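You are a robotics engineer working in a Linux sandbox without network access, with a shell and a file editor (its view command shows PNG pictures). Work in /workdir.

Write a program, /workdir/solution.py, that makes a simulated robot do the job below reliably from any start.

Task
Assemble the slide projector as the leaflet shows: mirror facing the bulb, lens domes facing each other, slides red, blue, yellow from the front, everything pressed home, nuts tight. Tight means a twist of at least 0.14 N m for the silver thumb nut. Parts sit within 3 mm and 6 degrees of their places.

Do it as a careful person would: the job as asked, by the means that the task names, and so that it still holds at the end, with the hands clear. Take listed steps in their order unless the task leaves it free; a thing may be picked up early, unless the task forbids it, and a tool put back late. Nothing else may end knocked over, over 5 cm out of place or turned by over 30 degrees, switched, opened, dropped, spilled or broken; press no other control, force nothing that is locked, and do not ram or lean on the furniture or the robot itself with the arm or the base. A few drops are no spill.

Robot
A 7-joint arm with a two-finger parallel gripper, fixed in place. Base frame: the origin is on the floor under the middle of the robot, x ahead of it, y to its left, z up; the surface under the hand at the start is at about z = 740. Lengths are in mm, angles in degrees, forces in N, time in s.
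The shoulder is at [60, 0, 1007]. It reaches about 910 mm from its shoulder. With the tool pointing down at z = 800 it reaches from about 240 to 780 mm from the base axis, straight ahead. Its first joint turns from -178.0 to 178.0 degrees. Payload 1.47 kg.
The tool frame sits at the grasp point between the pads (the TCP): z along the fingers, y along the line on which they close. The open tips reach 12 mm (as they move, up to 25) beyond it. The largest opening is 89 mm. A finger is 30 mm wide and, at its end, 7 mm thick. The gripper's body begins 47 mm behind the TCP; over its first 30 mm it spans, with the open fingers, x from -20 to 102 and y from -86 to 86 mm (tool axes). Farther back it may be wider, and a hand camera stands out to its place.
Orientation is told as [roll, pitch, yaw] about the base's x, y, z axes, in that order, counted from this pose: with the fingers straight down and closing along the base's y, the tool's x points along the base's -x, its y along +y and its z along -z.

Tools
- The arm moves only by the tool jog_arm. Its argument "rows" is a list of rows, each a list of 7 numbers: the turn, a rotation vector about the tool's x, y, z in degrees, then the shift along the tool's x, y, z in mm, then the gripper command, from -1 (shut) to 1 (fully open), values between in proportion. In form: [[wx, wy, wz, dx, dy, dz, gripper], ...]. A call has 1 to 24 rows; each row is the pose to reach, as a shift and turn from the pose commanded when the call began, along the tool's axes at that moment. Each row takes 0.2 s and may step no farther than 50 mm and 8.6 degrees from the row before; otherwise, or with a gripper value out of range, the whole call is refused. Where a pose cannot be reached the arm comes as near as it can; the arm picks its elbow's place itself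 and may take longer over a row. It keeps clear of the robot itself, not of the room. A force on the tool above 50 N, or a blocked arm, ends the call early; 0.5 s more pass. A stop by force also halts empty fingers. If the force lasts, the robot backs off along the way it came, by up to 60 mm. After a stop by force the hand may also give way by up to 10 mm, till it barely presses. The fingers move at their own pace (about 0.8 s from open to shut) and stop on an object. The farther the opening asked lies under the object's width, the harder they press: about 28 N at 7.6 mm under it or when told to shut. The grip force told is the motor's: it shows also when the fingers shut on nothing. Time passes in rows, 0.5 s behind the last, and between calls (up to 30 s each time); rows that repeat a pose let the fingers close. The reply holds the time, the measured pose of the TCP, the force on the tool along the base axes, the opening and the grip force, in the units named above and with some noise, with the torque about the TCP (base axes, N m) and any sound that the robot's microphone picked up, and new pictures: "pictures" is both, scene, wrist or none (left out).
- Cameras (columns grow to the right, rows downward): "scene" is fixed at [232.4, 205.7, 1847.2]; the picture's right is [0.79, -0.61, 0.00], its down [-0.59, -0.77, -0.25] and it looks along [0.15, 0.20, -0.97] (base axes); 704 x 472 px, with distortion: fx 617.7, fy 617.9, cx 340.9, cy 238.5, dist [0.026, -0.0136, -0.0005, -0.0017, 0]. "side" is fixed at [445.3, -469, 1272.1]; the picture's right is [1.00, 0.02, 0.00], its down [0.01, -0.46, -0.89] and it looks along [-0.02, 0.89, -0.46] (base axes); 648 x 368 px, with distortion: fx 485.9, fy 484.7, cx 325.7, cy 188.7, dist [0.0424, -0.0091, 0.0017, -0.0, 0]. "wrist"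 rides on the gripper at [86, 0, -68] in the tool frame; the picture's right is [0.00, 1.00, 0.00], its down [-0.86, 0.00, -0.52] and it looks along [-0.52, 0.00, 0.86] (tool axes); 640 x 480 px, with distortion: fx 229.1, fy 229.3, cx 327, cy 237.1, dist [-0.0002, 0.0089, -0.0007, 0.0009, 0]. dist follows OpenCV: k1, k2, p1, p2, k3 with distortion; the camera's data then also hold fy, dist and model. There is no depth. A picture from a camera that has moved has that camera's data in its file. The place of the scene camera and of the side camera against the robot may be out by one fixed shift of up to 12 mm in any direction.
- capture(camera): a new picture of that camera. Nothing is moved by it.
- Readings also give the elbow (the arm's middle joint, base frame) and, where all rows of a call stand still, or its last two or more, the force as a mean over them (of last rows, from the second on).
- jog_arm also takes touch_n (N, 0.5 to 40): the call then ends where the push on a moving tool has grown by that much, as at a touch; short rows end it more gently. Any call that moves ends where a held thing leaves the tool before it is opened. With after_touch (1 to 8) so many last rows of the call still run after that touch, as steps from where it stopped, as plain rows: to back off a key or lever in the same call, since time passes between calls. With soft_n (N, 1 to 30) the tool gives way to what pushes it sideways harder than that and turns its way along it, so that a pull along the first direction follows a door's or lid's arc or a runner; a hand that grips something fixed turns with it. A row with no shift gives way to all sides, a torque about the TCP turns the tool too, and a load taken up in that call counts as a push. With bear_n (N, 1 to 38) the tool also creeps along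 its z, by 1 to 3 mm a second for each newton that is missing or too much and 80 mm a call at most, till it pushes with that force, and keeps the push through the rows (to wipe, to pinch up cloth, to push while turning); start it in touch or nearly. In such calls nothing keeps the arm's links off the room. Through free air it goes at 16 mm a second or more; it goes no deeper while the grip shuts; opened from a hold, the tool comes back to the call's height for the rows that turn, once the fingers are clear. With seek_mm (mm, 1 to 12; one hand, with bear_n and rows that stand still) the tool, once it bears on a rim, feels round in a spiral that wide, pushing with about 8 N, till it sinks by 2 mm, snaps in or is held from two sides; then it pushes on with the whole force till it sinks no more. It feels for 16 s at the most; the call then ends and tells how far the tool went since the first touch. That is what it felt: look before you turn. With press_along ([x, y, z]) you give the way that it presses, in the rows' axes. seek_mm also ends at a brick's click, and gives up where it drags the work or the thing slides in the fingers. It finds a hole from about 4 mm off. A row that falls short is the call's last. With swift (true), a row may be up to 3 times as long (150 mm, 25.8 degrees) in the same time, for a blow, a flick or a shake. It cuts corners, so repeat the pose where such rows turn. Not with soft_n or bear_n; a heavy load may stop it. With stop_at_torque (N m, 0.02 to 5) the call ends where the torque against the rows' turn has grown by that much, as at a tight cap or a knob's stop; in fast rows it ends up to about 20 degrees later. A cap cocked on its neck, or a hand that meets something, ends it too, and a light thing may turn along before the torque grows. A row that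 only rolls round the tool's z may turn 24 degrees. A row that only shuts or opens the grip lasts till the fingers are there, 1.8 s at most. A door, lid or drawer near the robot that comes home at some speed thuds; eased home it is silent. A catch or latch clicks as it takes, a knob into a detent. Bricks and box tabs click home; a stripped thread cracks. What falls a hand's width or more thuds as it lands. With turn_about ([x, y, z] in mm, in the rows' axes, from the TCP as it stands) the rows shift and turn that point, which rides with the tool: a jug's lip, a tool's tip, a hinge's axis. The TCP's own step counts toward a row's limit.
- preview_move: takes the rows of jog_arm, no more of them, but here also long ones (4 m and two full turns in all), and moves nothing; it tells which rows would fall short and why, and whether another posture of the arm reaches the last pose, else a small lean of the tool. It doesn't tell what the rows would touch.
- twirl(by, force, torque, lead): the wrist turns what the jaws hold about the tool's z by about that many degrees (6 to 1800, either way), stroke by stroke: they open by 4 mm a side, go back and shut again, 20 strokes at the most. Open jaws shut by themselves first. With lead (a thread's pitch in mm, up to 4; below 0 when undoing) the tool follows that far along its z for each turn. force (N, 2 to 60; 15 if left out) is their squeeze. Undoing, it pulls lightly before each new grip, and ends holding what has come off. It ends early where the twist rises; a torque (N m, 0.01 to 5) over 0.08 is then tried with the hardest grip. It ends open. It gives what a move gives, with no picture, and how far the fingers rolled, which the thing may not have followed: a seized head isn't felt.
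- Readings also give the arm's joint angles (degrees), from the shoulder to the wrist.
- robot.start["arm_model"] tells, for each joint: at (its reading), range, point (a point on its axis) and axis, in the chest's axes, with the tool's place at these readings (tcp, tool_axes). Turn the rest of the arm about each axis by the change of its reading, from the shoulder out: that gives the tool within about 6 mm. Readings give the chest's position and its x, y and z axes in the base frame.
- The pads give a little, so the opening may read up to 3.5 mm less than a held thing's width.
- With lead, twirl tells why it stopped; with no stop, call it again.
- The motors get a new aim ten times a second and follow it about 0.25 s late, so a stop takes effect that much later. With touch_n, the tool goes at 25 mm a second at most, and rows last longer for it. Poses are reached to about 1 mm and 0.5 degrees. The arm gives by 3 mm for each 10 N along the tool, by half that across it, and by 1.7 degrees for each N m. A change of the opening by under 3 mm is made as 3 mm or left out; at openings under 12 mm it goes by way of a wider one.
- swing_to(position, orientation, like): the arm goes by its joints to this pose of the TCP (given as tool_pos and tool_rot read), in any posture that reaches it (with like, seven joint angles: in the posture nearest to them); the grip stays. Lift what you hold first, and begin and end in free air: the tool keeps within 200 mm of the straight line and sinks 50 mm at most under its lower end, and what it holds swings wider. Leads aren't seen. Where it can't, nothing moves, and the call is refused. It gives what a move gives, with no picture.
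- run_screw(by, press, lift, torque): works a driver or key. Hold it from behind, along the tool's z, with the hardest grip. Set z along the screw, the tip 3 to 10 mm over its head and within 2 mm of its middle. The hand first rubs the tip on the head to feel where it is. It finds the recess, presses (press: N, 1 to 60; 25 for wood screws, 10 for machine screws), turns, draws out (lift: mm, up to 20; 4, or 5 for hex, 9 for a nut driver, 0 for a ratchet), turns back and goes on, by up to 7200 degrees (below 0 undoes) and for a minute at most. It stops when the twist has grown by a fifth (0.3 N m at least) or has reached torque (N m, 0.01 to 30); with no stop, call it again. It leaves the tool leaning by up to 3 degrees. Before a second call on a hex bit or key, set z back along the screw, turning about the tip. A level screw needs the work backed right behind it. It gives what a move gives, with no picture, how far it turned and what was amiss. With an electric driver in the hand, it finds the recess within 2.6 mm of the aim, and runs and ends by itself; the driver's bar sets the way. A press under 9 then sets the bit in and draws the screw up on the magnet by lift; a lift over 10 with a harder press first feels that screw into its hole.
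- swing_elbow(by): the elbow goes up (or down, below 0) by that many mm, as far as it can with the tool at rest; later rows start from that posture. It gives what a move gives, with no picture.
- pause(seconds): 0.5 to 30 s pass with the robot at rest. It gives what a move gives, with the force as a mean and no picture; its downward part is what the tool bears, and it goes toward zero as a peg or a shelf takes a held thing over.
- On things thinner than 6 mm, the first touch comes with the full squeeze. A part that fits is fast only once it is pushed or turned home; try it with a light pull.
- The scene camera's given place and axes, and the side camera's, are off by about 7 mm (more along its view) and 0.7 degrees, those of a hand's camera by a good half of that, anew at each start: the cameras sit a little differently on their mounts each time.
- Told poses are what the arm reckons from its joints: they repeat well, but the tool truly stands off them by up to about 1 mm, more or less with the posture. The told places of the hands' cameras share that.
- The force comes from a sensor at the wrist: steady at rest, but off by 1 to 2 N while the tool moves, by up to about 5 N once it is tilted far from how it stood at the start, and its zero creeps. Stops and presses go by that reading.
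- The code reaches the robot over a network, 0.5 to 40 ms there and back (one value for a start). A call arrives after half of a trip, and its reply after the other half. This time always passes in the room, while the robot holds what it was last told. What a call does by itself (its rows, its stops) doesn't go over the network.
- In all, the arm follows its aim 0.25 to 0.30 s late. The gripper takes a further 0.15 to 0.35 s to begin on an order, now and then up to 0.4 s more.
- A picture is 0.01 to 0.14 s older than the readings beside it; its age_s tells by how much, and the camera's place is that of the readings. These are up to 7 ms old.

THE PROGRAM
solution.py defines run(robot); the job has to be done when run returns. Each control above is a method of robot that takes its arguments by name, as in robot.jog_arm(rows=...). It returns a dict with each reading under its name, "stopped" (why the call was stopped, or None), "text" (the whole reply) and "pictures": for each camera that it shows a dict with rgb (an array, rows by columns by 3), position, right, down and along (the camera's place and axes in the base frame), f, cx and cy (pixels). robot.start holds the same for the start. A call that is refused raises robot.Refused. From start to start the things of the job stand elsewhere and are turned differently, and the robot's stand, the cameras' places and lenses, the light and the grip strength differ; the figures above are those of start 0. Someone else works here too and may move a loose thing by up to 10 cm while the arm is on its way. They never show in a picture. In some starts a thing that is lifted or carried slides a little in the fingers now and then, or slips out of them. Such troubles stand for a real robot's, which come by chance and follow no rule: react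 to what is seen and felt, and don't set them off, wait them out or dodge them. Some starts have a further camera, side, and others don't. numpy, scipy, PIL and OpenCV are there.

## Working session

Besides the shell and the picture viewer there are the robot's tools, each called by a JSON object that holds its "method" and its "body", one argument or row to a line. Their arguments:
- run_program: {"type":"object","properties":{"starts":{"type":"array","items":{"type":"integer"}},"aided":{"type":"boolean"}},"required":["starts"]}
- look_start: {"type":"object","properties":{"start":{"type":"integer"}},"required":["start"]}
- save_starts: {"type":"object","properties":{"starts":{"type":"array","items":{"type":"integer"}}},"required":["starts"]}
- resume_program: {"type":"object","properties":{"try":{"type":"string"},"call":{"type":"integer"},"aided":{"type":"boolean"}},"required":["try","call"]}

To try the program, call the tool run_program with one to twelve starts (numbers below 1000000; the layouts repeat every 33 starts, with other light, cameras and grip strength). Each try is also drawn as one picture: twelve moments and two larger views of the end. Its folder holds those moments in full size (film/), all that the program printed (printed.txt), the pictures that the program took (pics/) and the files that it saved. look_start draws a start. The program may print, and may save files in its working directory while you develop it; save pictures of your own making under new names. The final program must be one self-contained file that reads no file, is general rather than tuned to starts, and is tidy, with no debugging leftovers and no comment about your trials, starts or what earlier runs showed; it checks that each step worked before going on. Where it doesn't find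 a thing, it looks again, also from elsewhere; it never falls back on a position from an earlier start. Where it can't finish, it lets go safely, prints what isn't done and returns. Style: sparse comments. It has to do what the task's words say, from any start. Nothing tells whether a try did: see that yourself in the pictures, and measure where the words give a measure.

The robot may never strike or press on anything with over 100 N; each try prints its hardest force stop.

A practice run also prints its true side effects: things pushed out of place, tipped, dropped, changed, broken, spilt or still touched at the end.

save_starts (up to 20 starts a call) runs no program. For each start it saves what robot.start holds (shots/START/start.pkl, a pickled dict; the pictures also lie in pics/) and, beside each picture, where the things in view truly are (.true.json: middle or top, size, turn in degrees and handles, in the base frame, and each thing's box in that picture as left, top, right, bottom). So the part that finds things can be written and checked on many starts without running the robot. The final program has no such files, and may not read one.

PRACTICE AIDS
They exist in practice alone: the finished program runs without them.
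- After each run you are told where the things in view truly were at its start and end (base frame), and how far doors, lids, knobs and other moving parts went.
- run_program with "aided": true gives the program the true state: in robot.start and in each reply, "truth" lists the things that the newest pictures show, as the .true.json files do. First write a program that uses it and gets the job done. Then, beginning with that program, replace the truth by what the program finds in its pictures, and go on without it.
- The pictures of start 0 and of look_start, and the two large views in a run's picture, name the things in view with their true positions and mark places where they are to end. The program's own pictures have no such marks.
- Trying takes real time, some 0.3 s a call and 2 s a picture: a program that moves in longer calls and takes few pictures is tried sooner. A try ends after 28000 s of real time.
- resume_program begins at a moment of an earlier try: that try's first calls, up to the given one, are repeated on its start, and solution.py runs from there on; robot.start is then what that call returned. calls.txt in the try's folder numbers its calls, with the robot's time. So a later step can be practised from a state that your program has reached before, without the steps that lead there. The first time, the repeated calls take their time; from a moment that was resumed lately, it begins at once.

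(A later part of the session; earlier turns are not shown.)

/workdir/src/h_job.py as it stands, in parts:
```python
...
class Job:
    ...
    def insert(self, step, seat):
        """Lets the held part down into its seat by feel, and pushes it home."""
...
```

```bash
cd /workdir && cat src/e_arm.py src/f_steps.py
```

```text
# ---------------------------------------------------------------- the arm

DOWN = np.diag([-1.0, 1, -1])
FULL_OPENING = 88.8
MAX_STRETCH = 645


def reading_pose(reading):
    return pose(reading['tool_pos'], Rotation.from_euler('xyz', reading['tool_rot'], degrees=True).as_matrix() @ DOWN)


def between(A, B, share):
    turn = rotvec(B[:3, :3] @ A[:3, :3].T)
    return pose(A[:3, 3] + share * (B[:3, 3] - A[:3, 3]), rot(turn, share) @ A[:3, :3])


def line(A, B, step=40.0, turn=7.5):
    """Evenly spaced poses after A up to B."""
    n = max(norm(B[:3, 3] - A[:3, 3]) / step, norm(rotvec(B[:3, :3] @ A[:3, :3].T)) / turn)
    n = max(1, int(np.ceil(n)))
    return [between(A, B, k / n) for k in range(1, n + 1)]


def wrist_of(T):
    return T[..., :3, 3] - 247 * T[..., :3, 2]


class Kinematics:
    def __init__(self, start):
        model = start['arm_model']
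        chest = pose(start['chest position'], np.array(start['chest axes']).T)
        self.zero, self.limits = np.array(model['at']), np.array(model['range'])
        self.points, self.axes = apply(chest, model['point']), unit(np.array(model['axis']) @ chest[:3, :3].T)
        self.tool = chest @ pose(model['tcp'], orthonormal(np.array(model['tool_axes']).T))
        self.shoulder = self.points[1]

    def forward(self, q):
        """The tool's pose, and a point and the axis of each joint."""
        R, t = np.eye(3), np.zeros(3)
        points, axes = np.empty((7, 3)), np.empty((7, 3))
        for i, angle in enumerate(q - self.zero):
            points[i], axes[i] = R @ self.points[i] + t, R @ self.axes[i]
            R = R @ rot(self.axes[i], angle)
            t = points[i] - R @ self.points[i]
        return pose(t, R) @ self.tool, points, axes

    def bearing(self, point):
        return heading(point - self.shoulder)

    def stretch(self, T):
        """The least distance from shoulder to wrist with the tool at T."""
        rel, z = wrist_of(T) - self.shoulder, T[..., :3, 2]
        return np.hypot((rel * z).sum(-1), norm(np.cross(rel, z), axis=-1) - 76)

    def roll(self, T):
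        """About the last joint's angle with the tool at T."""
        x, z = T[..., :3, 0], T[..., :3, 2]
        return wrap(self.bearing(wrist_of(T)) - heading(x + z * x[..., 2:] / (1.001 - z[..., 2:])))

    def strain(self, T, rise=0):
        """A quick measure of how awkward tool poses are for the arm."""
        stretch = np.maximum(self.stretch(T), self.stretch(shifted(T, rise * Z)))
        tilt = np.degrees(np.arccos(np.clip(-T[..., 2, 2], -1, 1)))
        cost = (tilt / 25) ** 2 + (np.maximum(stretch - 610, 0) / 25) ** 2 + (self.roll(T) / 150) ** 6
        return np.where((stretch > MAX_STRETCH) | (tilt > 80), np.inf, cost)

    def solve(self, T, seed=None):
        """Joint angles for a tool pose, elbow up and clear of the limits, or None."""
        if self.stretch(T) > MAX_STRETCH:
            return None
        if seed is None:
            seed = [self.bearing(wrist_of(T)), 30, 0, 95, 0, 50, np.clip(self.roll(T), -160, 160)]
        q = np.array(seed, float)
        low, high = self.limits[:, 0] + 6, self.limits[:, 1] - 6
        low[3] = 28
        for i in range(40):
            now, points, axes = self.forward(q)
            turn = cv2.Rodrigues(T[:3, :3] @ now[:3, :3].T)[0][:, 0]
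            error = np.r_[T[:3, 3] - now[:3, 3], 200 * turn]
            if norm(error) < 0.5 and i > 6:
                return q
            J = np.vstack([np.cross(axes, now[:3, 3] - points).T, 200 * axes.T])
            inverse = J.T @ np.linalg.inv(J @ J.T + 30 * np.eye(6))
            wish = -q * [0, 0, 0.4, 0, 0.1, 0, 0] * (i < 6)
            step = np.degrees(inverse @ error) + wish - inverse @ J @ wish
            q = np.clip(q + step * min(1, 25 / max(np.abs(step).max(), 1e-9)), low, high)
        return None


class Arm:
    def __init__(self, robot):
        self.robot, self.reading = robot, robot.start
        self.kin = Kinematics(robot.start)
        self.opening, self.snapped = FULL_OPENING, False

    @property
    def T(self):
        return reading_pose(self.reading)

    @property
    def joints(self):
        return np.array(self.reading['joint angles'])

    @property
    def width(self):
        return self.reading['grip_width']

    @property
    def force(self):
        return np.array(self.reading['contact_force'])

    @property
    def holds_something(self):
        return self.width > self.opening + (3 if self.opening else 1)

    def call(self, name, **arguments):
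        self.reading = getattr(self.robot, name)(**arguments)
        self.snapped |= any(line.startswith('heard') and 'snap' in line for line in self.reading['text'].splitlines())
        return self.reading['stopped']

    def follow(self, path, origin=None, **options):
        """Runs through tool poses, reckoned from `origin` or the measured pose. Returns why it was stopped."""
        path = list(path)
        while path:
            here, origin = self.T if origin is None else origin, None
            rows, last = [], np.zeros(6)
            grip = float(np.clip(2 * self.opening / FULL_OPENING - 1, -1, 1))
            while path and len(rows) < 24 and norm(last[:3]) < 120:
                rel = inv(here) @ path[0]
                step = np.r_[rotvec(rel[:3, :3]), rel[:3, 3]] - last
                excess = max(norm(step[:3]) / 8.4, norm(step[3:]) / 49)
                last = last + step / (1 if excess <= 1 else np.ceil(excess))
                rows.append([*map(float, last), grip])
                if excess <= 1:
                    path.pop(0)
            stopped = self.call('jog_arm', rows=rows, **options)
            if stopped:
                return stopped
            miss = untwist(inv(here @ twist(np.roll(last, 3))) @ self.T)
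            if path and (norm(miss[:3]) > 20 or norm(miss[3:]) > 7):
                return 'the arm fell short'
        return None

    def move(self, T, step=40.0, **options):
        return self.follow(line(self.T, T, step), **options)

    def lift_elbow(self):
        """Brings the elbow back up if it has drifted to one side."""
        joints = self.kin.solve(self.T)
        sag = 0 if joints is None else self.kin.forward(joints)[1][3, 2] - self.kin.forward(self.joints)[1][3, 2]
        log('sag', round(sag), self.joints.round()) if sag > 25 else None
        return self.call('swing_elbow', by=float(sag)) if sag > 25 else None

    def grip(self, opening):
        self.opening = opening
        return self.follow([self.T])

    def descend(self, goal, heights, touch):
        """Sinks through the heights over a pose until a touch, averaging out the servo error on the first three."""
        origin = self.T
        for k, height in enumerate(heights[:3], 2):
            T = shifted(goal, height * Z)
            stopped = self.follow(line(origin, T, 5), origin, touch_n=touch)
            if stopped:
                return stopped
            origin = between(T, self.T, 1 / k)
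        return self.follow([shifted(goal, height * Z) for height in heights[3:]], origin, touch_n=touch)

    def bear(self, force, aside=(0, 0, 0), **options):
        """Pushes straight down with a force."""
        return self.follow([shifted(self.T, aside)] * 6, bear_n=force, press_along=(-self.T[2, :3]).tolist(), **options)


# ---------------------------------------------------------------- the leaflet's steps

class Step:
    """Where a part belongs on its host, how far it runs in after first meeting it, and the push it gets."""

    def __init__(self, name, host, place, R, run, push):
        self.name, self.host, self.seat, self.run, self.push = name, host, pose(place, R), run, push

    def place(self, world):
        return world[self.host].T @ self.seat

    def is_met(self, world, T, above=0):
        """Whether a part at T sits in its place, or up to some way above it."""
        off = inv(self.place(world)) @ T
        off[2, 3] -= np.clip(off[2, 3], 0, above)
        facing = 1 if self.name in ROUND else abs(off[0, 0]) if self.name in TWO_WAY else off[0, 0]
        return norm(off[:3, 3]) < 2.5 and min(off[2, 2], facing) > np.cos(np.radians(5))


STEPS = [
    Step('bulb', 'bed', (SOCKET_X, 0, 29.3), UPRIGHT, 10, 15),
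    Step('knob', 'bed', (PIN_X, PIN_Y, 24), UPRIGHT, 11, 12),
    Step('mirror', 'bed', (MIRROR_X, 0, 25.6), UPRIGHT, 26.5, 15),
    Step('lens 1', 'bed', (REAR_LENS_X, 0, 25.6), UPRIGHT, 26.5, 15),
    Step('lens 2', 'bed', (FRONT_LENS_X, 0, 25.6), HALF_TURN, 26.5, 15),
    Step('filter', 'bed', (FILTER_X, 0, 25.6), UPRIGHT, 26.5, 15),
    Step('house', 'bed', (-76, 0, 19.7), UPRIGHT, 68, 15),
    Step('cowl', 'house', (CHIMNEY_X, 0, 86), UPRIGHT, 9, 12),
    Step('barrel', 'bed', (102, 0, 55.8), LYING, 20, 12),
    Step('strap', 'bed', (STUD_X, 0, 77), UPRIGHT, 19, 10),
    Step('nut 1', 'bed', (STUD_X, STUD_Y, 85), UPRIGHT, 5.5, 5),
    Step('nut 2', 'bed', (STUD_X, -STUD_Y, 85), UPRIGHT, 5.5, 5),
    Step('carrier', 'bed', (GATE_X, 0, 19.8), UPRIGHT, 11.2, 18),
    Step('red slide', 'carrier', (0, -SLIDE_PITCH, 17.3), UPRIGHT, 26, 5),
    Step('blue slide', 'carrier', (0, 0, 17.3), UPRIGHT, 26, 10),
    Step('yellow slide', 'carrier', (0, SLIDE_PITCH, 17.3), UPRIGHT, 26, 5),
]
SNAP_FITS, NUTS = ('knob', 'cowl'), ('nut 1', 'nut 2')
SNAP_FORCE = 38
NUT_TORQUE, THREAD_PITCH, THREAD_RUN = 0.24, 0.8, 5.3
HOVER = 50


def free_racks(world, name):
    """The steps that would stand a plate or slide in an empty rack."""
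    steps = [Step(name, board, rack, UPRIGHT, 14, 4) for board in BOARDS for rack in RACKS[board][0][1]
             if name in RACKS[board][0][0]]
    return [step for step in steps if all(norm((step.place(world) - b.T)[:3, 3]) > 10 for b in world.without(name))]
```

```bash
cd /workdir && cat src/g_plan.py
```

```text
# ---------------------------------------------------------------- grips and clearance

# Ways to pinch each part: closing direction, width, the point between the pads, and a handicap.
PINCHES = {
    'bulb': [(Y, 23.4, (0, 0, 42), 0), (Y, 23.4, (0, 0, 34), 0.3), (Y, 23.4, (0, 0, 22), 1.5),
             (Z, 57, (0, 0, 28.5), 2), (Y, 12, (0, 0, -5), 3)],
    'knob': [(Y, 27.5, (0, 0, 13), 0)],
    'mirror': [(Y, 55.8, (0, 0, 50), 0), (X, 7.8, (0, 0, 54), 1)],
    'lens': [(Y, 55.8, (0, 0, 50), 0), (X, 7.8, (0, 0, 54), 2)],
    'filter': [(Y, 55.8, (0, 0, 50), 0), (X, 7.8, (0, 0, 54), 1)],
    'house': [(Y, 76.5, (-3, 0, 62), 0)] + [(Y, 76.5, (x, 0, 62), 2.5) for x in (-30, 25)]
             + [(rot(Z, a) @ X, 34, (CHIMNEY_X, 0, 89), 3 + abs(a) / 30) for a in range(-45, 46, 15)],
    'cowl': [(Y, 41, (0, 0, 12), 0)],
    'barrel': [(Z, 68, (0, 0, 0), 0), (Y, 50.5, (0, 0, 22), 0.3), (Y, 46.6, (0, 0, -28), 3)],
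    'strap': [(X, 22, (0, y, 5), abs(y) / 60) for y in (-28, 0, 28)],
    'nut': [(Y, 21.6, (0, 0, 10), 0)],
    'carrier': [(Y, 73.6, (0, 0, 34), 0), (X, 9.9, (0, 29, 36), 1.5), (X, 9.9, (0, -29, 36), 1.5)],
    'slide': [(X, 3, (0, 0, 44), 0), (Y, 49.8, (0, 0, 42), 2)],
}
PICK_GAPS, PLACE_GAPS = (10, 6, 3.5), (4,)
TIP_HEIGHT = 1.4


class Hold:
    """A grip on a part: the tool's pose in the part's frame, and the least height of the tips over the ground."""

    def __init__(self, T, width, cost, floor=TIP_HEIGHT):
        self.T, self.width, self.cost, self.floor = T, width, cost, floor


def weakness(shape, T, width, least=2.5, grain=2):
    """How poorly the pads bear on a shape with the tool at T."""
    pad = np.mgrid[-14:15:grain, :1, -37:0:grain].reshape(3, -1).T
    sunk = [apply(T, pad + (0, side * (width / 2 - 1), tip_length(width))) for side in (-1, 1)]
    depth = np.array([shape.depths(points).min(1) for points in sunk])
    touching = pad[(depth < min(depth.min() + 0.15, 0)).all(0)]
    if len(touching) < 3 or depth.min() < -1.8:
        return np.inf
    x, _, z = touching.mean(0)
    margin = min(15 - abs(x), -z, 9)
    if margin <= least or hand_shape(round(width + 8)).depths(apply(inv(T), shape.skin[::3])).min() < 1.5:
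        return np.inf
    return 3 / norm(touching.std(0)) + 6 / margin


@lru_cache(None)
def holds(name, fine=False):
    """The grips that give the pads enough to bear on: the usual ones, or those and many odd ones all over the part."""
    shape, pinches, rng = shape_of(name), PINCHES[kind_of(name).split()[-1]], np.random.default_rng(0)
    found = list(holds(name)) if fine else []
    for closing, width, point, handicap in pinches:
        top = X if closing is Z else Z
        signs = (1,) if name in ROUND and closing is not Z else (1, -1)
        leans = (0,) if closing is Z else range(-135, 136, 15)
        variants = [(lean, bite, aside, abs(aside) / 16) for lean in leans for bite in (-3, 0, 3, 6, 9, 13)
                    for aside in ((0, 8) if 0 < abs(lean) < 75 else (0,))]
        if fine:
            variants = rng.uniform((leans[0], -3, -28, 2), (leans[-1], 24, 28, 2), (2400 // len(pinches), 4))
        for lean, bite, aside, oddness in variants:
            z = rot(closing, lean) @ -top
            x = np.cross(closing, z)
            T = pose(point + z * (bite - tip_length(width)) + x * aside * (1 if x @ top >= 0 else -1), np.c_[x, closing, z])
            cost = handicap + oddness + weakness(shape, T, width)
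            found += [Hold(T @ pose(R=rot(Z, 90 - 90 * sign)), width, cost) for sign in signs if cost < np.inf]
    return found


def skimming_holds(space, name, source, fine):
    """Grips on a part that lies low, with the finger tips right down at the ground."""
    found, floor = [], -0.4 if name in SLIDES else 1
    for hold in holds(name, fine):
        lack = floor - space.height(source @ hold.T, hold.width) if abs(source[2, :3] @ hold.T[:3, 1]) < 0.3 else 0
        if 0 < lack < 25:
            T = inv(source) @ shifted(source @ hold.T, lack * Z)
            found.append(Hold(T, hold.width, 4 + weakness(shape_of(name), T, hold.width, 1, 1), floor - 0.1))
    return [hold for hold in found if hold.cost < np.inf]


def likenesses(name, T):
    """The poses in which a part looks the same as at T."""
    angles = range(0, 360, 15) if name in ROUND else (0, 180) if name in TWO_WAY else (0,)
    return np.array([T @ pose(R=rot(Z, a)) for a in angles])


class Space:
    """The room that the known bodies leave to the hand."""

    def __init__(self, world, kin, *without):
        self.world, self.kin = world, kin
        points = np.concatenate([apply(b.T, b.shape.skin) for b in world.without(*without)] + [np.zeros((1, 3))])
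        self.points = np.float32(points[points[:, 2] > world.ground(points, -1) + 2.5])

    def gap(self, shape, T, limit=12):
        """The distance from a shape at T to the nearest body, up to the limit."""
        near = self.points[self.points[:, 2] > apply(T, shape.corners)[:, 2].min() - limit]
        local = (near - np.float32(T[:3, 3])) @ np.float32(T[:3, :3])
        local = local[(np.abs(local - shape.middle) < shape.size / 2 + limit).all(1)]
        return shape.depths(local).min(initial=limit)

    def height(self, T, width):
        """How far the hand is over the ground."""
        hand = hand_shape(round(width))
        corners = apply(T, (hand.centre[:, None] + CUBE * hand.half[:, None]).reshape(-1, 3))
        return (corners[:, 2] - self.world.ground(corners)).min()

    def snags(self, T):
        """How often the hand has failed at about this pose."""
        return sum(norm((T - S)[:3, 3]) < 8 and abs(T[:3, 1] @ S[:3, 1]) > 0.8 for S in self.world.snags)

    def rate(self, T, hold, rise, gaps):
        """The cost of coming down to T with open fingers, and the best opening for it."""
        best = (np.inf, None)
        for gap in gaps:
            opening = min(hold.width + 2 * gap, FULL_OPENING)
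            room = gap * all(self.height(T, width) >= hold.floor for width in (hold.width, opening))
            for up, width in ((0, opening), (0, hold.width), (12, opening), (25, opening), (45, opening)):
                if room > 1.2:
                    room = min(room, self.gap(hand_shape(round(width)), shifted(T, up * Z), gap))
            if room > 1.2 and 4 / room < best[0]:
                best = (4 / room, opening)
            if room >= gap:
                break
        if best[1] and any(self.kin.solve(shifted(T, up * Z)) is None for up in (0, rise)):
            return np.inf, None
        return best[0] + 1.5 * self.snags(T), best[1]

    def best(self, hold, poses, rise, gaps, bound=np.inf):
        """The cheapest of a part's poses for a grip: cost, that pose and the opening."""
        best, strains = (bound, None, None), self.kin.strain(poses @ hold.T, rise)
        for i in np.argsort(strains):
            if strains[i] + 4 / gaps[0] >= best[0]:
                break
            cost, opening = self.rate(poses[i] @ hold.T, hold, rise, gaps)
            if strains[i] + cost < best[0]:
                best = (strains[i] + cost, poses[i], opening)
        return best


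class Goal:
    """Poses that a part may be taken to, the height from which it comes down, and whether the tool must be plumb."""

    def __init__(self, poses, rise=HOVER, plumb=False):
        self.poses, self.rise, self.plumb = poses, rise, plumb


class Plan:
    """A move of a part; `rack` is the step that puts it into a rack, if it goes to one."""

    def __init__(self, cost, hold, source, opening, target):
        self.cost, self.hold, self.source, self.opening, self.target = cost, hold, source, opening, target
        self.rack = None


class Picking:
    """The ways to pick up a part that lies at `source`."""

    def __init__(self, space, name, source, fine=False):
        self.space, self.name, self.source = space, name, source
        self.sources = likenesses(name, source) if name in ROUND else source[None]
        self.holds = holds(name, fine)
        if name not in ROUND and (fine or abs(source[2, 2]) < 0.7):
            self.holds = self.holds + skimming_holds(space, name, source, fine)
        self.tools = np.array([hold.T for hold in self.holds])[:, None]
        self.least = space.kin.strain(self.sources @ self.tools, HOVER).min(1) + [hold.cost for hold in self.holds]
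        self.pick = lru_cache(None)(self.pick)

    def pick(self, hold):
        """The cost of a grip, the part's pose for it and the opening; no opening if the part is in the way itself."""
        cost, source, opening = self.space.best(hold, self.sources, HOVER, PICK_GAPS, 30)
        if opening and abs((source @ hold.T)[2, 1]) > 0.14:
            passing = [apply(inv(hold.T), shape_of(self.name).skin - up * source[2, :3]) for up in (5, 10, 15, 25, 40)]
            if hand_shape(round(opening)).depths(np.concatenate(passing)).min() < 1:
                opening = None
        return cost, source, opening

    def move(self, goal, bound=40):
        """The best plan for taking the part to a goal, or None."""
        least, best = self.least + self.space.kin.strain(goal.poses @ self.tools, goal.rise).min(1), None
        least[goal.plumb & (self.tools[:, 0, 2, 2] > -0.999)] = np.inf
        for i in np.argsort(least):
            if least[i] + 1.4 >= bound:
                break
            hold = self.holds[i]
            pick, source, opening = self.pick(hold)
            if opening:
                place, target, _ = self.space.best(hold, goal.poses, goal.rise, PLACE_GAPS, bound - hold.cost - pick)
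                if target is not None:
                    bound = hold.cost + pick + place
                    best = Plan(bound, hold, source, opening, target)
        return best

    def detour(self, goal=None, bound=np.inf):
        """A move to a rack or a free place from which the part can be taken on to the goal, or None."""
        for poses, rack in shelters(self.space, self.name, self.source[:3, 3]):
            plans = [self.move(Goal(likenesses(self.name, T) if self.name in ROUND else T[None])) for T in poses]
            best = None
            for first in sorted(filter(None, plans), key=lambda plan: plan.cost):
                cost = first.cost / 2
                if goal:
                    second = Picking(self.space, self.name, first.target).move(goal, min(bound - cost, 40))
                    cost += second.cost if second else np.inf
                if cost < bound:
                    best, bound, first.rack = first, cost, rack
            if best:
                return best
        return None

    def escape(self):
        """A move after which the part can be stood up, else one to any open place as it lies now, or None."""
        space, name, here = self.space, self.name, self.source[:3, 3]
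        standing = [T for poses, _ in shelters(space, name, here) for T in poses if T[2, 2] > 0.9]
        plan = self.detour(Goal(np.array(standing))) if standing else None
        for poses in itertools.islice(parkings(space, name, self.source[:3, :3], here), 1, 5):
            plan = plan or self.move(Goal(poses))
        return plan


def shelters(space, name, near):
    """Where a part may wait, best first: its possible poses at each place, and the step if that is a rack."""
    world = space.world
    for step in free_racks(world, name):
        yield np.array([step.place(world) @ pose(R=R) for R in (UPRIGHT, HALF_TURN)]), step
    for R in attitudes(name, True):
        if R is not UPRIGHT or name not in PLATES + ('bulb',):
            yield from ((poses, None) for poses in itertools.islice(parkings(space, name, R, near), 6))


def parkings(space, name, R, near):
    """For open places within easy reach, the poses in which a part turned by R stands free there."""
    world, shape, shoulder = space.world, shape_of(name), space.kin.shoulder * (1, 1, 0)
    grid = np.mgrid[-800:800:15, -800:800:15, :1].reshape(3, -1).T + shoulder
    awkward = np.abs(norm(grid - shoulder, axis=1) - 490) - 120
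    room = cKDTree(space.points[:, :2]).query(grid[:, :2])[0]
    merit = np.minimum(room - shape.reach, 70) - 0.12 * norm((grid - near)[:, :2], axis=1) - np.maximum(awkward, 0) / 2
    free = (awkward < 180) & (room > shape.size.min() / 2 + 10) & world.on_table(grid, 25) & (world.ground(grid) < BED_Z)
    yaws, used = [0] if name in ROUND and abs(R[2, 2]) > 0.9 else range(0, 360, 30), []
    for place in grid[free][np.argsort(-merit[free])][:600]:
        if all(norm(place - other) > 60 for other in used):
            poses = [world.resting(name, rot(Z, yaw) @ R, place, world.ground(place)) for yaw in yaws]
            poses = [T for T in poses if world.on_table(apply(T, shape.corners), 12).all() and space.gap(shape, T) >= 10]
            if poses:
                used.append(place)
                yield np.array(poses)


def shove(space, body, length=30):
    """The tool poses between which the shut fingers push a part into more open room, or None."""
    world, hand, skin = space.world, hand_shape(0), apply(body.T, body.shape.skin[::3])

    def merit(angle):
        rooms = [space.gap(body.shape, shifted(body.T, far * rot(Z, angle) @ X), 15) for far in (6, 12, 18, length)]
        return 3 * min(rooms + [2]) + rooms[-1]

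    heights = np.arange(skin[:, 2].min() + 1, skin[:, 2].max() - 1, 2)
    for angle in sorted(range(0, 360, 15), key=merit, reverse=True)[:12]:
        way, outward = rot(Z, angle) @ X, rot(Z, space.kin.bearing(body.middle))
        if not world.on_table(body.middle + length * way, 30):
            continue
        for tilt, height, yaw in itertools.product((0, 25), heights, (90, -90, 0, 180)):
            R = outward @ rot(Y, -tilt) @ outward.T @ rot(Z, angle + yaw) @ DOWN
            T = pose(np.r_[body.middle[:2], height] - tip_length(0) * R[:, 2], R)
            while hand.depths(apply(inv(T), skin)).min() < 2.5:
                T = shifted(T, -2 * way)
            path = [shifted(T, by) for by in (HOVER * Z, 15 * Z, *np.outer(range(0, length + 1, 5), way))]
            if (all(space.height(P, 0) > 0.5 and space.gap(hand, P) > 1.2 for P in path)
                    and space.kin.strain(T, HOVER) < 4 and space.kin.strain(path[-1], HOVER) < 4 and not space.snags(T)):
                return T, path[-1]
    return None


def route(space, start, joints, goal, width, load=None):
    """Tool poses from start to goal, over a height at which hand and load stay clear, or None."""
    kin, shapes = space.kin, [(hand_shape(round(width)), np.eye(4))] + ([load] if load else [])

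    def raised(T, z):
        up = shifted(T, Z * max(0, z - T[2, 3]))
        for _ in range(30):
            if kin.stretch(up) < max(MAX_STRETCH - 12, kin.stretch(T)) + 0.5:
                break
            up = shifted(up, 4 * unit((kin.shoulder - up[:3, 3]) * (1, 1, 0)))
        return up

    def room(T):
        return min(space.gap(shape, T @ at, 15) for shape, at in shapes)

    ends = min(room(start), room(goal), 15)
    for z in (0, 880, 920, 960, 1000, 1050):
        first, last = raised(start, z), raised(goal, z)
        a, b = kin.solve(first, joints), kin.solve(last)
        if a is None or b is None:
            continue
        if norm(rotvec(last[:3, :3] @ first[:3, :3].T)) < 30 and norm((last - first)[:3, 3]) < 150 and abs(a - b)[6] < 90:
            middle = line(first, last, 15, 4)
        else:
            middle = [kin.forward(q)[0] for q in np.linspace(a, b, int(np.abs(b - a).max() / 1.5) + 2)[1:-1]] + [last]
        lowest = min(start[2, 3], goal[2, 3]) - 25
        if all(T[2, 3] > lowest and room(T) >= (ends - 1 if z == 0 else 15) for T in middle[::2]):
            return line(start, first) * (first is not start) + thinned(first, middle) + line(last, goal)
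    return None


def thinned(start, poses):
    kept = [start]
    for T, following in zip(poses, poses[1:]):
        step = untwist(inv(kept[-1]) @ following)
        if norm(step[:3]) > 46 or norm(step[3:]) > 8:
            kept.append(T)
    return kept[1:] + poses[-1:]


def viewpoint(space, point, distance, roll, width=FULL_OPENING):
    """A clear tool pose from which the hand camera sees a point, the camera `roll` round from the far side."""
    outward = rot(Z, space.kin.bearing(point))
    for farther, tilt in itertools.product((0, 40, 90), (0, 12, 24, 36, 48)):
        R = outward @ rot(Y, -tilt) @ rot(Z, 180 + roll) @ DOWN
        T = pose(point - R @ (30, 0, distance + farther), R)
        if (space.kin.stretch(T) < MAX_STRETCH - 10 and space.gap(hand_shape(round(width)), T, 25) >= 25
                and space.kin.solve(T) is not None):
            return T
    return None
```

```bash
cd /workdir && sed -n 1,300p src/h_job.py
```

```text
# ---------------------------------------------------------------- the job

class Trouble(Exception):
    """Something went wrong that another try may put right."""


class Jam(Exception):
    """Something went wrong that further tries will not put right."""


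LOOSE_PARTS = ('house', 'barrel', 'carrier', 'cowl', 'bulb', 'knob') + NUTS
IN_HAND, SEATED, FIXED = (1.5, 0.25, 1.0, 0.5, 3, 0.5), (2, 2, 1, 2, 2, 2), (2, 2, 0.2, 0.1, 0.1, 0.04)
HOST_PLAY = {'house': (2, 2, 0.3, 0.2, 0.2, 0.3), 'carrier': (2, 2, 0.3, 0.2, 0.5, 0.3)}
# What tells a plate's sides apart: a material, how far it lies out of the plate's middle, and the views needed.
TELLTALES = {'mirror': ('black', -3.8, (-70, 70)), 'lens': ('glass', 7, (0,))}


class Job:
    def __init__(self, robot):
        self.arm, self.world, self.camera = Arm(robot), World(None), Camera()
        self.kin, self.faults = self.arm.kin, (Trouble, robot.Refused)
        self.held = self.grip = None
        self.bearing = self.kin.bearing(self.arm.T[:3, 3])
        self.lost, self.done = set(), []

    def space(self, *without):
        return Space(self.world, self.kin, *without)

    def check(self, stopped):
        if stopped:
            raise Trouble(stopped)

    def check_hold(self):
        if 'left the tool' in (self.arm.reading['stopped'] or '') or not self.arm.holds_something:
            raise Trouble('it slipped out of the fingers')

    def travel(self, goal):
        arm = self.arm
        load = self.held and (shape_of(self.held), self.grip)
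        path = route(self.space(self.held), arm.T, arm.joints, goal, max(arm.width, arm.opening), load)
        if path is None:
            raise Trouble('no clear way for the hand')
        self.check(arm.follow(path))
        log('travel', len(path), untwist(inv(goal) @ arm.T), arm.joints.round())
        if norm(untwist(inv(goal) @ arm.T)) > 8:
            raise Trouble('the arm fell short')
        self.check(arm.lift_elbow())

    def rise(self, height=HOVER):
        return self.arm.move(shifted(self.arm.T, height * Z), step=15)

    # Looking

    def look(self):
        arm = self.arm
        arm.follow([arm.T], pictures='wrist')
        return View(arm.reading['pictures']['wrist'], self.camera, arm.T, arm.width)

    def look_at(self, point, distance, rolls):
        views, space = [], self.space(self.held)
        for roll in rolls:
            T = viewpoint(space, point, distance, roll)
            if T is not None and (not self.held or space.gap(shape_of(self.held), T @ self.grip, 25) >= 25):
                self.travel(T)
                views.append(self.look())
        return views

    def wide_views(self, turns=(-32, 0, 32)):
        views = []
        for turn in turns:
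            outward = rot(Z, self.bearing + turn)
            self.travel(pose(self.kin.shoulder + outward @ (510, 0, 0), outward @ rot(Y, -35) @ HALF_TURN @ DOWN))
            views.append(self.look())
        return views

    def near_views(self, roll=80):
        places = sorted((body.middle for body in self.world.slabs), key=self.kin.bearing)
        return [view for side, row in ((-roll, places[::-1]), (roll, places)) for x, y, _ in row
                for view in self.look_at(np.array([x, y, TABLE_Z + 20]), 170, [side])]

    def survey(self):
        """Finds the table and everything on it, and calibrates the hand camera on the way."""
        arm = self.arm
        points = table_points(View(arm.robot.start['pictures']['scene'], Camera()))
        self.bearing = self.kin.bearing(np.median(points[norm(points[:, :2], axis=1) < 900], 0))
        arm.move(pose(np.r_[arm.T[:2, 3], 1000], arm.T[:3, :3]))
        for turns, roll in (((-32, 0, 32), 80), ((-45, -15, 15, 45), 50), ((-38, 6, 38), 110)):
            views = self.wide_views(turns)
            table = cv2.convexHull(np.float32(np.concatenate([table_points(view) for view in views])[:, :2]))[:, 0]
            world = self.world = World(table)
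            world.find_leaflet(world.evidence(views))
            world.find_boards(views)
            world.put(world.find_bed(world.evidence(views)))
            world.put(world.search('house', world.evidence(views)))
            near = self.near_views(roll)
            views += near
            fit(world.without('leaflet'), views, world.without(), (8, 6, 4, 3), calibrate=True)
            world.align_leaflet(views)
            world.find_racked(world.evidence(near))
            fit(world.without('leaflet'), views, world.without(), calibrate=True)
            log('fixtures', {b.name: round(agreement(b, views, world.without()), 2) for b in world.without()})
            if all(agreement(body, views, world.without()) > 0.3 for body in world.slabs):
                break
            self.camera.offset = np.eye(4)
        else:
            raise Jam('the bed and the boards were not found')
        for name in LOOSE_PARTS:
            seen = [Body(name, body.T, body.play) for body in world.without() if body.name == name]
            world.put(world.search(name, world.evidence(views, name), seen))
            log('found', name, np.array(world[name].scores), world[name].middle, angle_between(world[name].T[:3, 2], Z).round(1))
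        fit(world.without('leaflet'), views, world.without(), (2, 1.5), calibrate=True)
        log('camera', untwist(self.camera.offset))
        keep('survey', views, world)

    def spot(self, name, views):
        """Measures a part where it is expected, and tells whether it is there."""
        world, evidence = self.world, self.world.evidence(views, name)
        for variants in (rivals, jitters) if views else ():
            body = world.judge(variants(Body(name, world[name].T, STILL)), evidence, (8, 5, 3, 2, 1.5, 1.5))
            log('spot', name, body.change, np.array(body.scores))
            keep(name, views, world)
            if max(body.score, body.match) > 0.45:
                world.put(body)
                return True
        return False

    def find(self, name):
        """Looks for a part around its last place, then all over the table."""
        world, last = self.world, self.world[name].T
        place = np.r_[world[name].middle[:2], TABLE_Z + 20]
        seats = free_racks(world, name) + [s for s in STEPS if s.name == name and s.host in ['bed'] + self.done]
        self.arm.opening = FULL_OPENING
        for roll, region in ((60, dict(around=place, radius=150)), (80, {}), (120, {})):
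            views = self.look_at(place, 190, (-roll, roll)) if region else self.near_views(roll) + self.wide_views()
            for slab in world.slabs:
                if not region or norm(slab.middle - place) < slab.shape.reach + 30:
                    self.remeasure(slab.name, views)
            guesses = [Body(name, last, STILL)] + [Body(name, step.place(world), RACKED) for step in seats]
            body = views and world.search(name, world.evidence(views, name), guesses, True, **region)
            if not body:
                continue
            log('find', name, np.array(body.scores), body.middle, body.T[2, :3])
            world.put(body)
            keep('find ' + name, views, world)
            close = self.look_at(body.middle, 80 + body.shape.reach, (-70, 70))
            evidence = world.evidence(close + views[:2], name)
            guesses = [Body(name, body.T, body.play)] + world.tumbles(name, evidence, body.middle)
            body = world.search(name, evidence, guesses, True, around=body.middle, radius=body.shape.reach / 2 + 10)
            log('find close', name, np.array(body.scores), body.middle, body.T[2, :3])
            world.put(nearest_twin(body, last) if name in PLATES else body)
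            in_seat = body.match > 0.3 and any(step.is_met(world, world[name].T) for step in seats)
            if self.spot(name, close) or in_seat:
                self.lost.discard(name)
                world.misses = []
                return
            world.misses.append(body.middle)
        raise Trouble('it was not found')

    def remeasure(self, name, views, *guesses):
        """Follows a host, with all that sits on it, to where the views show it. Tells whether they do."""
        world = self.world
        near = jitters(Body(name, world[name].T, FLAT if name in FIXTURES else SEATED), 5)
        body = views and best_fit(near + list(guesses), views, world.without(self.held, *self.lost), 0.03)
        log('remeasure', name, body and body.middle - world[name].middle, body and round(body.match, 2))
        if body and body.match > 0.22:
            world.carry(body)
            return True
        return False

    def find_host(self, name):
        """Looks afresh, from two sides, for the thing that a part is to go onto."""
        world, place = self.world, self.world[name].middle
        slab = world.hosts.get(name, name)
        views = self.look_at(place, 200, (-70, 70))
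        if not self.remeasure(slab, views) and views and slab == 'bed':
            bare = World(world.table, world.without('bed', self.held, *world.hosts))
            self.remeasure(slab, views, bare.find_bed(bare.evidence(views), around=place, radius=160))
        if name != slab:
            self.remeasure(name, views)

    def check_facing(self, name):
        """Looks which way a standing lens's dome, or the mirror's bright side, faces."""
        world, body = self.world, Body(name, self.world[name].T, RACKED)
        material, offset, sides = TELLTALES[kind_of(name)]
        edge_on = wrap(2 * (heading(body.T[:3, 1]) - self.kin.bearing(body.middle))) / 2
        views = self.look_at(apply(body.T, 30 * Z), 90, [edge_on + side for side in sides])
        if len(views) < len(sides):
            return
        fit([body], views, world.without())

        def score(T):
            view = max(views, key=lambda view: offset * apply(inv(T), view.eye)[0])
            uv = view.project(apply(T, [(offset, y, 30) for y in range(-6, 7, 2)]))[0]
            return sample(world.evidence([view], name)[0][MATERIAL[material]], uv).mean()

        about = body.T @ pose(R=HALF_TURN)
        log('facing', name, score(body.T), score(about), [apply(inv(body.T), view.eye).round() for view in views])
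        keep(name + ' facing', views, world)
        if score(about) > score(body.T) + 0.5:
            world.put(Body(name, about))

    # Picking up

    def take(self, name, plan):
        """Grips a part. Gives up, with the hand clear, if the part isn't where the plan has it."""
        arm, world, width = self.arm, self.world, plan.hold.width
        planned = world[name]
        on_part = inv(planned.T) @ plan.source @ plan.hold.T
        log('take', name, round(plan.cost, 1), plan.hold.width, plan.opening, [round(angle_between((T @ plan.hold.T)[:3, 2], -Z)) for T in (plan.source, plan.target)])
        arm.opening = plan.opening
        self.travel(shifted(planned.T @ on_part, HOVER * Z))
        if not self.spot(name, [self.look()]):
            self.lost.add(name)
            return False
        if np.abs(untwist(inv(planned.T) @ world[name].T)).max() > 4:
            return False
        grasp = world[name].T @ on_part
        if plan.hold.floor < TIP_HEIGHT:
            grasp[2, 3] += plan.hold.floor - self.space(name).height(grasp, width)
        arm.descend(grasp, (35, 22, 12, 9, 6, 4, 2, 0), 6)
        log('down', untwist(inv(grasp) @ arm.T), arm.force)
        blocked = arm.T[2, 3] - grasp[2, 3] > 2.5
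        if not blocked:
            arm.grip(width - 10 if width > 20 else 0)
            log('grip', plan.hold.width, arm.width, arm.reading['finger_force'], arm.force, untwist(inv(grasp) @ arm.T))
            if -3.5 < arm.width - width < 2 and arm.holds_something:
                self.held, self.grip = name, inv(plan.hold.T)
                return True
            arm.grip(plan.opening)
        self.rise()
        world.snags.append(grasp)
        if blocked:
            self.lost.update([name] + self.neighbours(name))
        return False

    def neighbours(self, name):
        """The loose parts near a part, nearest first."""
        world = self.world
        gaps = {other: norm(world[other].middle - world[name].middle) - world[other].shape.reach
                for other in LOOSE_PARTS if other != name and other not in self.done}
        return [other for other in sorted(gaps, key=gaps.get) if gaps[other] < 110]

    def picking(self, name, fine=False, *without):
        return Picking(self.space(name, *without), name, self.world[name].T, fine)

    def choose(self, name, goal, easy):
        """The next move: the part to take, the plan for it if any, and whether that leads straight to the goal."""
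        picking = lru_cache(None)(self.picking)

        def clearing(helps):
            for other in self.neighbours(name):
                aside = helps(other) and picking(other).detour()
                if aside:
                    return other, aside, False

        for fine in (False, True):
            plan = picking(name, fine).move(goal)
            if plan and plan.cost < easy:
                return name, plan, True
            move = not plan and clearing(lambda other: picking(name, fine, other).move(goal))
            if move:
                return move
            first_leg = picking(name, fine).detour(goal, plan.cost if plan else np.inf)
            if first_leg or plan:
                return name, first_leg or plan, not first_leg
            move = clearing(lambda other: picking(name, fine, other).detour(goal))
            if move:
                return move
        return name, picking(name, True).escape(), False

    def dislodge(self, name):
        """Pushes a part that the fingers can't get round to a more open place."""
        arm, stroke = self.arm, shove(self.space(name), self.world[name])
        self.lost.add(name)
        if not stroke:
            raise Trouble('it cannot be reached')
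        arm.opening = 0
        self.travel(shifted(stroke[0], HOVER * Z))
        if not arm.descend(stroke[0], (35, 22, 12, 9, 6, 4, 2, 0), 4):
            arm.move(stroke[1], step=3, touch_n=2.5)
        log('shove', (stroke[1] - stroke[0])[:3, 3], (stroke[1] - arm.T)[:3, 3], arm.force)
        self.world.snags.append(stroke[0])
        arm.move(between(arm.T, stroke[0], 0.1))
        self.rise()

    def fetch(self, name, goal):
        """Takes a part with a grip that suits the goal, regripping or clearing the way if need be."""
        easy = 12
        for _ in range(7):
            self.find_lost()
            if kind_of(name) in TELLTALES and self.world[name].T[2, 2] > 0.95:
                self.check_facing(name)
            part, plan, straight = self.choose(name, goal, easy)
            if not plan:
                self.dislodge(part)
            elif self.take(part, plan):
                self.check(self.rise())
                if straight:
```

```bash
cd /workdir && sed -n 301,600p src/h_job.py
```

```text
                    return plan
                self.put_aside(plan.target, plan.rack)
                easy = np.inf if part == name else easy
        raise Trouble('it could not be picked up')

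    def find_lost(self):
        while self.lost:
            self.find(min(self.lost))

    # Putting down

    def put_aside(self, target, rack):
        """Puts the held part into a rack, or down on a free place."""
        log('aside', self.held, target[:3, 3], rack and 'rack')
        if rack:
            seat = inv(self.world[rack.host].T) @ target
            self.insert(rack, seat)
            target = self.world[rack.host].T @ seat
        else:
            self.travel(shifted(target, 25 * Z) @ inv(self.grip))
            self.measure_grip(self.look())
            self.arm.descend(target @ inv(self.grip), (18, 13, 9, *np.arange(7, -6, -1.5)), 3.5)
            self.check_hold()
            if not plausibility(Body(self.held, target)):
                self.lost.add(self.held)
        self.release(target)

    def release(self, T):
        """Opens the fingers on a part that now rests at T, and lifts the hand off."""
        arm = self.arm
        self.world.put(Body(self.held, T))
        self.held = None
        arm.grip(min(arm.width + 2 * PLACE_GAPS[0], FULL_OPENING))
        self.rise()

    def measure_grip(self, view):
        """Finds how the part sits between the fingers, allowing for its having slid or swung."""
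        self.check_hold()
        world, name = self.world, self.held
        T, pads = view.tool @ self.grip, apply(view.tool, (0, 0, tip_length(view.width) - 8))
        poses = [shifted(T, -drop * Z) for drop in (0, 4, 8)]
        poses += [turned(T, rot(view.tool[:3, 1], angle), pads) for angle in (-18, -9, 9, 18)]
        world.put(best_fit([Body(name, P, IN_HAND, view.tool) for P in poses], [view], world.without(name)))
        log('in hand', untwist(inv(view.tool) @ world[name].T @ inv(self.grip)), round(world[name].match, 2))
        self.grip = inv(view.tool) @ world[name].T

    def aim(self, step, seat):
        """Hovers over the seat and measures part and host in one picture. Returns the tool's goal."""
        world = self.world
        for again in (False, True):
            self.travel(shifted(world[step.host].T @ seat, (step.run + 12) * Z) @ inv(self.grip))
            view = self.look()
            self.measure_grip(view)
            T = world[step.host].T
            host = Body(step.host, T, HOST_PLAY.get(step.host, FIXED), T @ pose(seat[:3, 3]))
            count = len(Outline(host, view, world.without()).points)
            if count < 60:
                break
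            host = best_fit(jitters(host, 3), [view], world.without(), 0.06)
            log('aim', host.middle - world[step.host].middle, round(host.match, 2), count)
            keep(step.name + ' aim', [view], world)
            if host.match > 0.14:
                world.carry(host)
                break
            if not again:
                self.find_host(step.host)
        return world[step.host].T @ seat @ inv(self.grip)

    def insert(self, step, seat):
        """Lets the held part down into its seat by feel, and pushes it home."""
        arm, fragile = self.arm, step.name in SLIDES
        heights = [step.run + 8, step.run + 5]
        while heights[-1] > -4:
            last = heights[-1]
            heights.append(last - (4 if 7 < last < step.run - 4 else 2.5 if last > step.run + 3 else 1.5))

        def seated():
            self.check_hold()
            off = arm.T[:3, 3] - goal[:3, 3]
            log('depth', off, arm.force)
            # A small part, or a slide seen edge on, may have slid down in the fingers unnoticed.
            slack = 10 if fragile else 7 if touched - arm.T[2, 3] > step.run - 1.5 else 3
            return off[2] < slack and norm(off[:2]) < 6

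        for k, (x, y) in enumerate(((0, 0), (0, 0), (0, 0), (0.6, 0.6), (-0.6, -0.6), (0.6, -0.6), (-0.6, 0.6))):
            if k == 2:
                self.find_host(step.host)
            goal = shifted(self.aim(step, seat), (x, y, 0))
            arm.descend(goal, heights, 4)
            touched = arm.T[2, 3]
            for _ in range(5):
                if not seated() and arm.force[2] < 3:
                    arm.bear(5 if fragile else 8)
            if not seated() and not fragile:
                arm.bear(max(step.push, 8), seek_mm=3)
            if seated():
                arm.bear(step.push)
                log('pressed', arm.T[:3, 3] - goal[:3, 3], arm.force)
                arm.bear(1)
                return self.check_hold()
            self.check(self.rise(goal[2, 3] + step.run + 12 - arm.T[2, 3]))
        raise Trouble('it does not go into its place')

    def press_home(self, name):
        """Pushes a snap fit down with the shut finger tips."""
        arm, body = self.arm, self.world[name]
        top, height = arm.T, body.shape.size[2]
        top[:3, :3] = aligning(top[:3, 2], -Z) @ top[:3, :3]
        top[:3, 3] = apply(body.T, Z * (height + tip_length(0)))
        if self.kin.solve(shifted(top, 25 * Z), arm.joints) is None:
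            top = arm.T
            top[:3, 3] = apply(body.T, Z * (height + 15 * abs(top[2, 0]))) - tip_length(0) * top[:3, 2]
        arm.opening = 0
        self.travel(shifted(top, 25 * Z))
        if arm.descend(top, (15, 10, 7, *np.arange(5, -5, -1.5)), 4):
            for force in (20, 30, SNAP_FORCE, SNAP_FORCE):
                if not arm.snapped:
                    arm.bear(force, 0.15 * arm.force * (1, 1, 0))
                    log('press', force, arm.T[:3, 3] - top[:3, 3], arm.force)
            if not arm.snapped:
                arm.move(shifted(arm.T, -2.5 * Z), step=0.5)
                log('press more', arm.T[:3, 3] - top[:3, 3], arm.force)
            arm.bear(3, 0.15 * arm.force * (1, 1, 0))
        left = arm.T[2, 3] - top[2, 3]
        log('top', left)
        self.rise(30)
        if not arm.snapped and abs(left) > 1.5:
            self.lost.add(name)
            raise Trouble('it does not snap home')

    def tighten(self, step, height):
        """Runs the nut in the hand down its stud until the twist holds; it backs off if that comes too early."""
        arm, goal = self.arm, step.place(self.world)
        self.world.put(Body(step.name, goal))
        self.held, final = None, arm.T[:3, 3] - height * Z
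        for _ in range(8):
            stopped = arm.call('twirl', by=1800, torque=NUT_TORQUE, lead=THREAD_PITCH) or ''
            height -= arm.reading['fingers rolled'] / 360 * THREAD_PITCH
            log('twirl', arm.T[:3, 3] - final, height)
            arm.opening = max(arm.width, shape_of(step.name).size[0] + 8)
            if 'nothing' in stopped:
                break
            if 'torque' in stopped:
                if height < 2:
                    self.rise()
                    return
                arm.call('twirl', by=-360, lead=-THREAD_PITCH)
                height += THREAD_PITCH
            elif abs(arm.T[2, 3] - final[2] - max(height, 0)) > 1.5:
                arm.move(pose(final + max(height, 0) * Z, arm.T[:3, :3]))
        self.lost.add(step.name)
        raise Trouble('it does not get tight')

    def verify(self, step):
        """Looks whether a part sits in its place, if need be also from two sides."""
        world, name = self.world, step.name
        for sides in (False, True):
            if sides:
                self.find_host(step.host)
                world.put(Body(name, step.place(world)))
            views = self.look_at(world[name].middle, 130, (-50, 50)) if sides else [self.look()]
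            guesses = [Body(name, shifted(world[name].T, up * Z), SEATED) for up in (0, 4, 8)]
            body = views and best_fit(guesses, views, world.without())
            log('verify', body and body.middle - world[name].middle, body and body.change[3:], body and round(body.match, 2))
            keep(name + ' set', views, world)
            if body and body.match > 0.3 and step.is_met(world, body.T):
                return
        self.lost.add(name)
        raise Trouble('it does not sit in its place')

    def install(self, step):
        world, name, nut = self.world, step.name, step.name in NUTS
        self.find_lost()
        height = THREAD_RUN * nut
        if not step.is_met(world, world[name].T, height):
            plan = self.fetch(name, Goal(likenesses(name, shifted(step.place(world), height * Z)), step.run + 12, nut))
            self.arm.snapped = False
            self.insert(step, inv(world[step.host].T) @ plan.target)
            if not nut:
                self.release(step.place(world))
        elif nut:
            height = world[name].T[2, 3] - step.place(world)[2, 3]
            plan = self.picking(name).move(Goal(likenesses(name, world[name].T), 0, True))
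            if not (plan and self.take(name, plan)):
                raise Trouble('it could not be gripped')
        if nut:
            self.tighten(step, height)
        if name in SNAP_FITS and not self.arm.snapped:
            self.press_home(name)
        self.verify(step)
        world.hosts[name] = step.host
        self.done.append(name)

    def recover(self):
        """Gets the hand empty and clear after trouble."""
        arm, name = self.arm, self.held
        if name:
            self.lost.add(name)
            self.world.put(Body(name, arm.T @ self.grip))
            arm.grip(arm.opening)
        self.rise()
        if name and arm.holds_something:
            space, hold = self.space(name), Hold(inv(self.grip), arm.width, 0, -1)
            for poses, rack in shelters(space, name, arm.T[:3, 3]):
                target = space.best(hold, poses, 25, PLACE_GAPS)[1]
                if target is not None:
                    return self.put_aside(target, rack)
            self.let_go()
        self.held = None

    def let_go(self):
        """Lowers what the hand still holds until it rests on something, and opens the fingers."""
        arm = self.arm
        if self.held and arm.holds_something:
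            arm.move(shifted(arm.T, (TABLE_Z - arm.T[2, 3]) * Z), step=3, touch_n=3)
            self.release(arm.T @ self.grip)
        self.held = None

    def work(self):
        for step in STEPS:
            log('==', step.name)
            mark(self, step)
            self.arm.snapped, self.world.snags = False, []
            for attempt in range(5):
                try:
                    if attempt:
                        self.recover()
                    self.install(step)
                    break
                except self.faults as trouble:
                    log('TROUBLE', trouble)
                    problem = f'{step.name}: {trouble}'
            else:
                raise Jam(problem)

    def withdraw(self):
        """Leaves the hand empty and high above the work."""
        try:
            if self.held:
                self.recover()
        except self.faults:
            self.let_go()
        self.arm.opening = FULL_OPENING
        try:
            self.wide_views([0])
        except self.faults:
            self.rise()


def run(robot):
    job = Job(robot)
    try:
        job.survey()
        job.work()
    except Exception as problem:
        log('STOP', __import__('traceback').format_exc())
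        print('Stopped:', problem)
    job.withdraw()
    missing = [step.name for step in STEPS if step.name not in job.done]
    print('Not done: ' + ', '.join(missing) if missing else 'The projector is assembled.')
```

```bash
cd /workdir && cat dev/ed.py && python3 - <<'E'
import sys; sys.path.insert(0,'dev')
from ed import sub
import inspect
print(inspect.getsource(sub))
E
cat dev/lg.sh; cat dev/chk.py; ls runs | tail -20
```

```text
def sub(f,a,b,n=1):
    f='/workdir/src/'+f if '/' not in f else f
    s=open(f).read(); assert s.count(a)>=1,(f,a); open(f,'w').write(s.replace(a,b,n))
def sub(f,a,b,n=1):
    f='/workdir/src/'+f if '/' not in f else f
    s=open(f).read(); assert s.count(a)>=1,(f,a); open(f,'w').write(s.replace(a,b,n))

#!/bin/bash
# usage: lg.sh run pattern
grep -E "${2:-==|TROUBLE|JAM|STOP|DROP|aside|find|>> (stop|the)}" /workdir/runs/$1/log.txt | grep -v -E "stops so far|torque asked" | sed -E 's/ +/ /g' | cut -c1-${3:-150}
"""usage: chk.py < text of 'truly, at the end' lines"""
import sys,re,numpy as np
DUE={'mirror':[(-139,0,796,0)],'condenser':[(-66,0,796,0),(-16,0,796,180)],'filter':[(-41,0,796,None)],'house':[(-76,0,808,0)],'carrier':[(28,0,781,None)],
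'red glass':[(28,-58,802,None)],'blue glass':[(28,0,802,None)],'yellow glass':[(28,58,802,None)],'barrel':[(102,0,795.5,0)],'strap':[(94,0,821,None)],'bulb':[(-104,0,798,'r')],'cowl':[(-104,0,856,'r')],'knob':[(140,-49,773,'r')],'nut':[(94,37,831,'r'),(94,-37,831,'r')]}
for line in sys.stdin:
    items=re.findall(r'([a-z\- ]+) middle \[([-\d.]+), ([-\d.]+), ([-\d.]+)\], turned ([-\d.]+)',line)
    if not items: continue
    b=np.array(items[0][1:],float); c,s=np.cos(np.radians(b[3])),np.sin(np.radians(b[3])); out=[]
    for n,*v in items[1:]:
        v=np.array(v,float); d=v[:2]-b[:2]; p=np.array([c*d[0]+s*d[1],-s*d[0]+c*d[1],v[2]])
        k=[k for k in DUE if k in n][0]; due=min(DUE[k],key=lambda q:np.linalg.norm(p-q[:3])); a=v[3]-b[3]
        a=0 if due[3]=='r' else (a+90)%180-90 if due[3] is None else (a-due[3]+180)%360-180
        out.append(f'{k} {np.linalg.norm(p-due[:3]):.1f}/{a:.0f}')
    print(', '.join(out))
019_start37
019_start38
019_start41
019_start46
020_start10
020_start12
020_start14
020_start15
020_start17
020_start4
020_start5
020_start8
021_start18
021_start22
021_start23
021_start25
021_start27
021_start28
021_start29
021_start43
```

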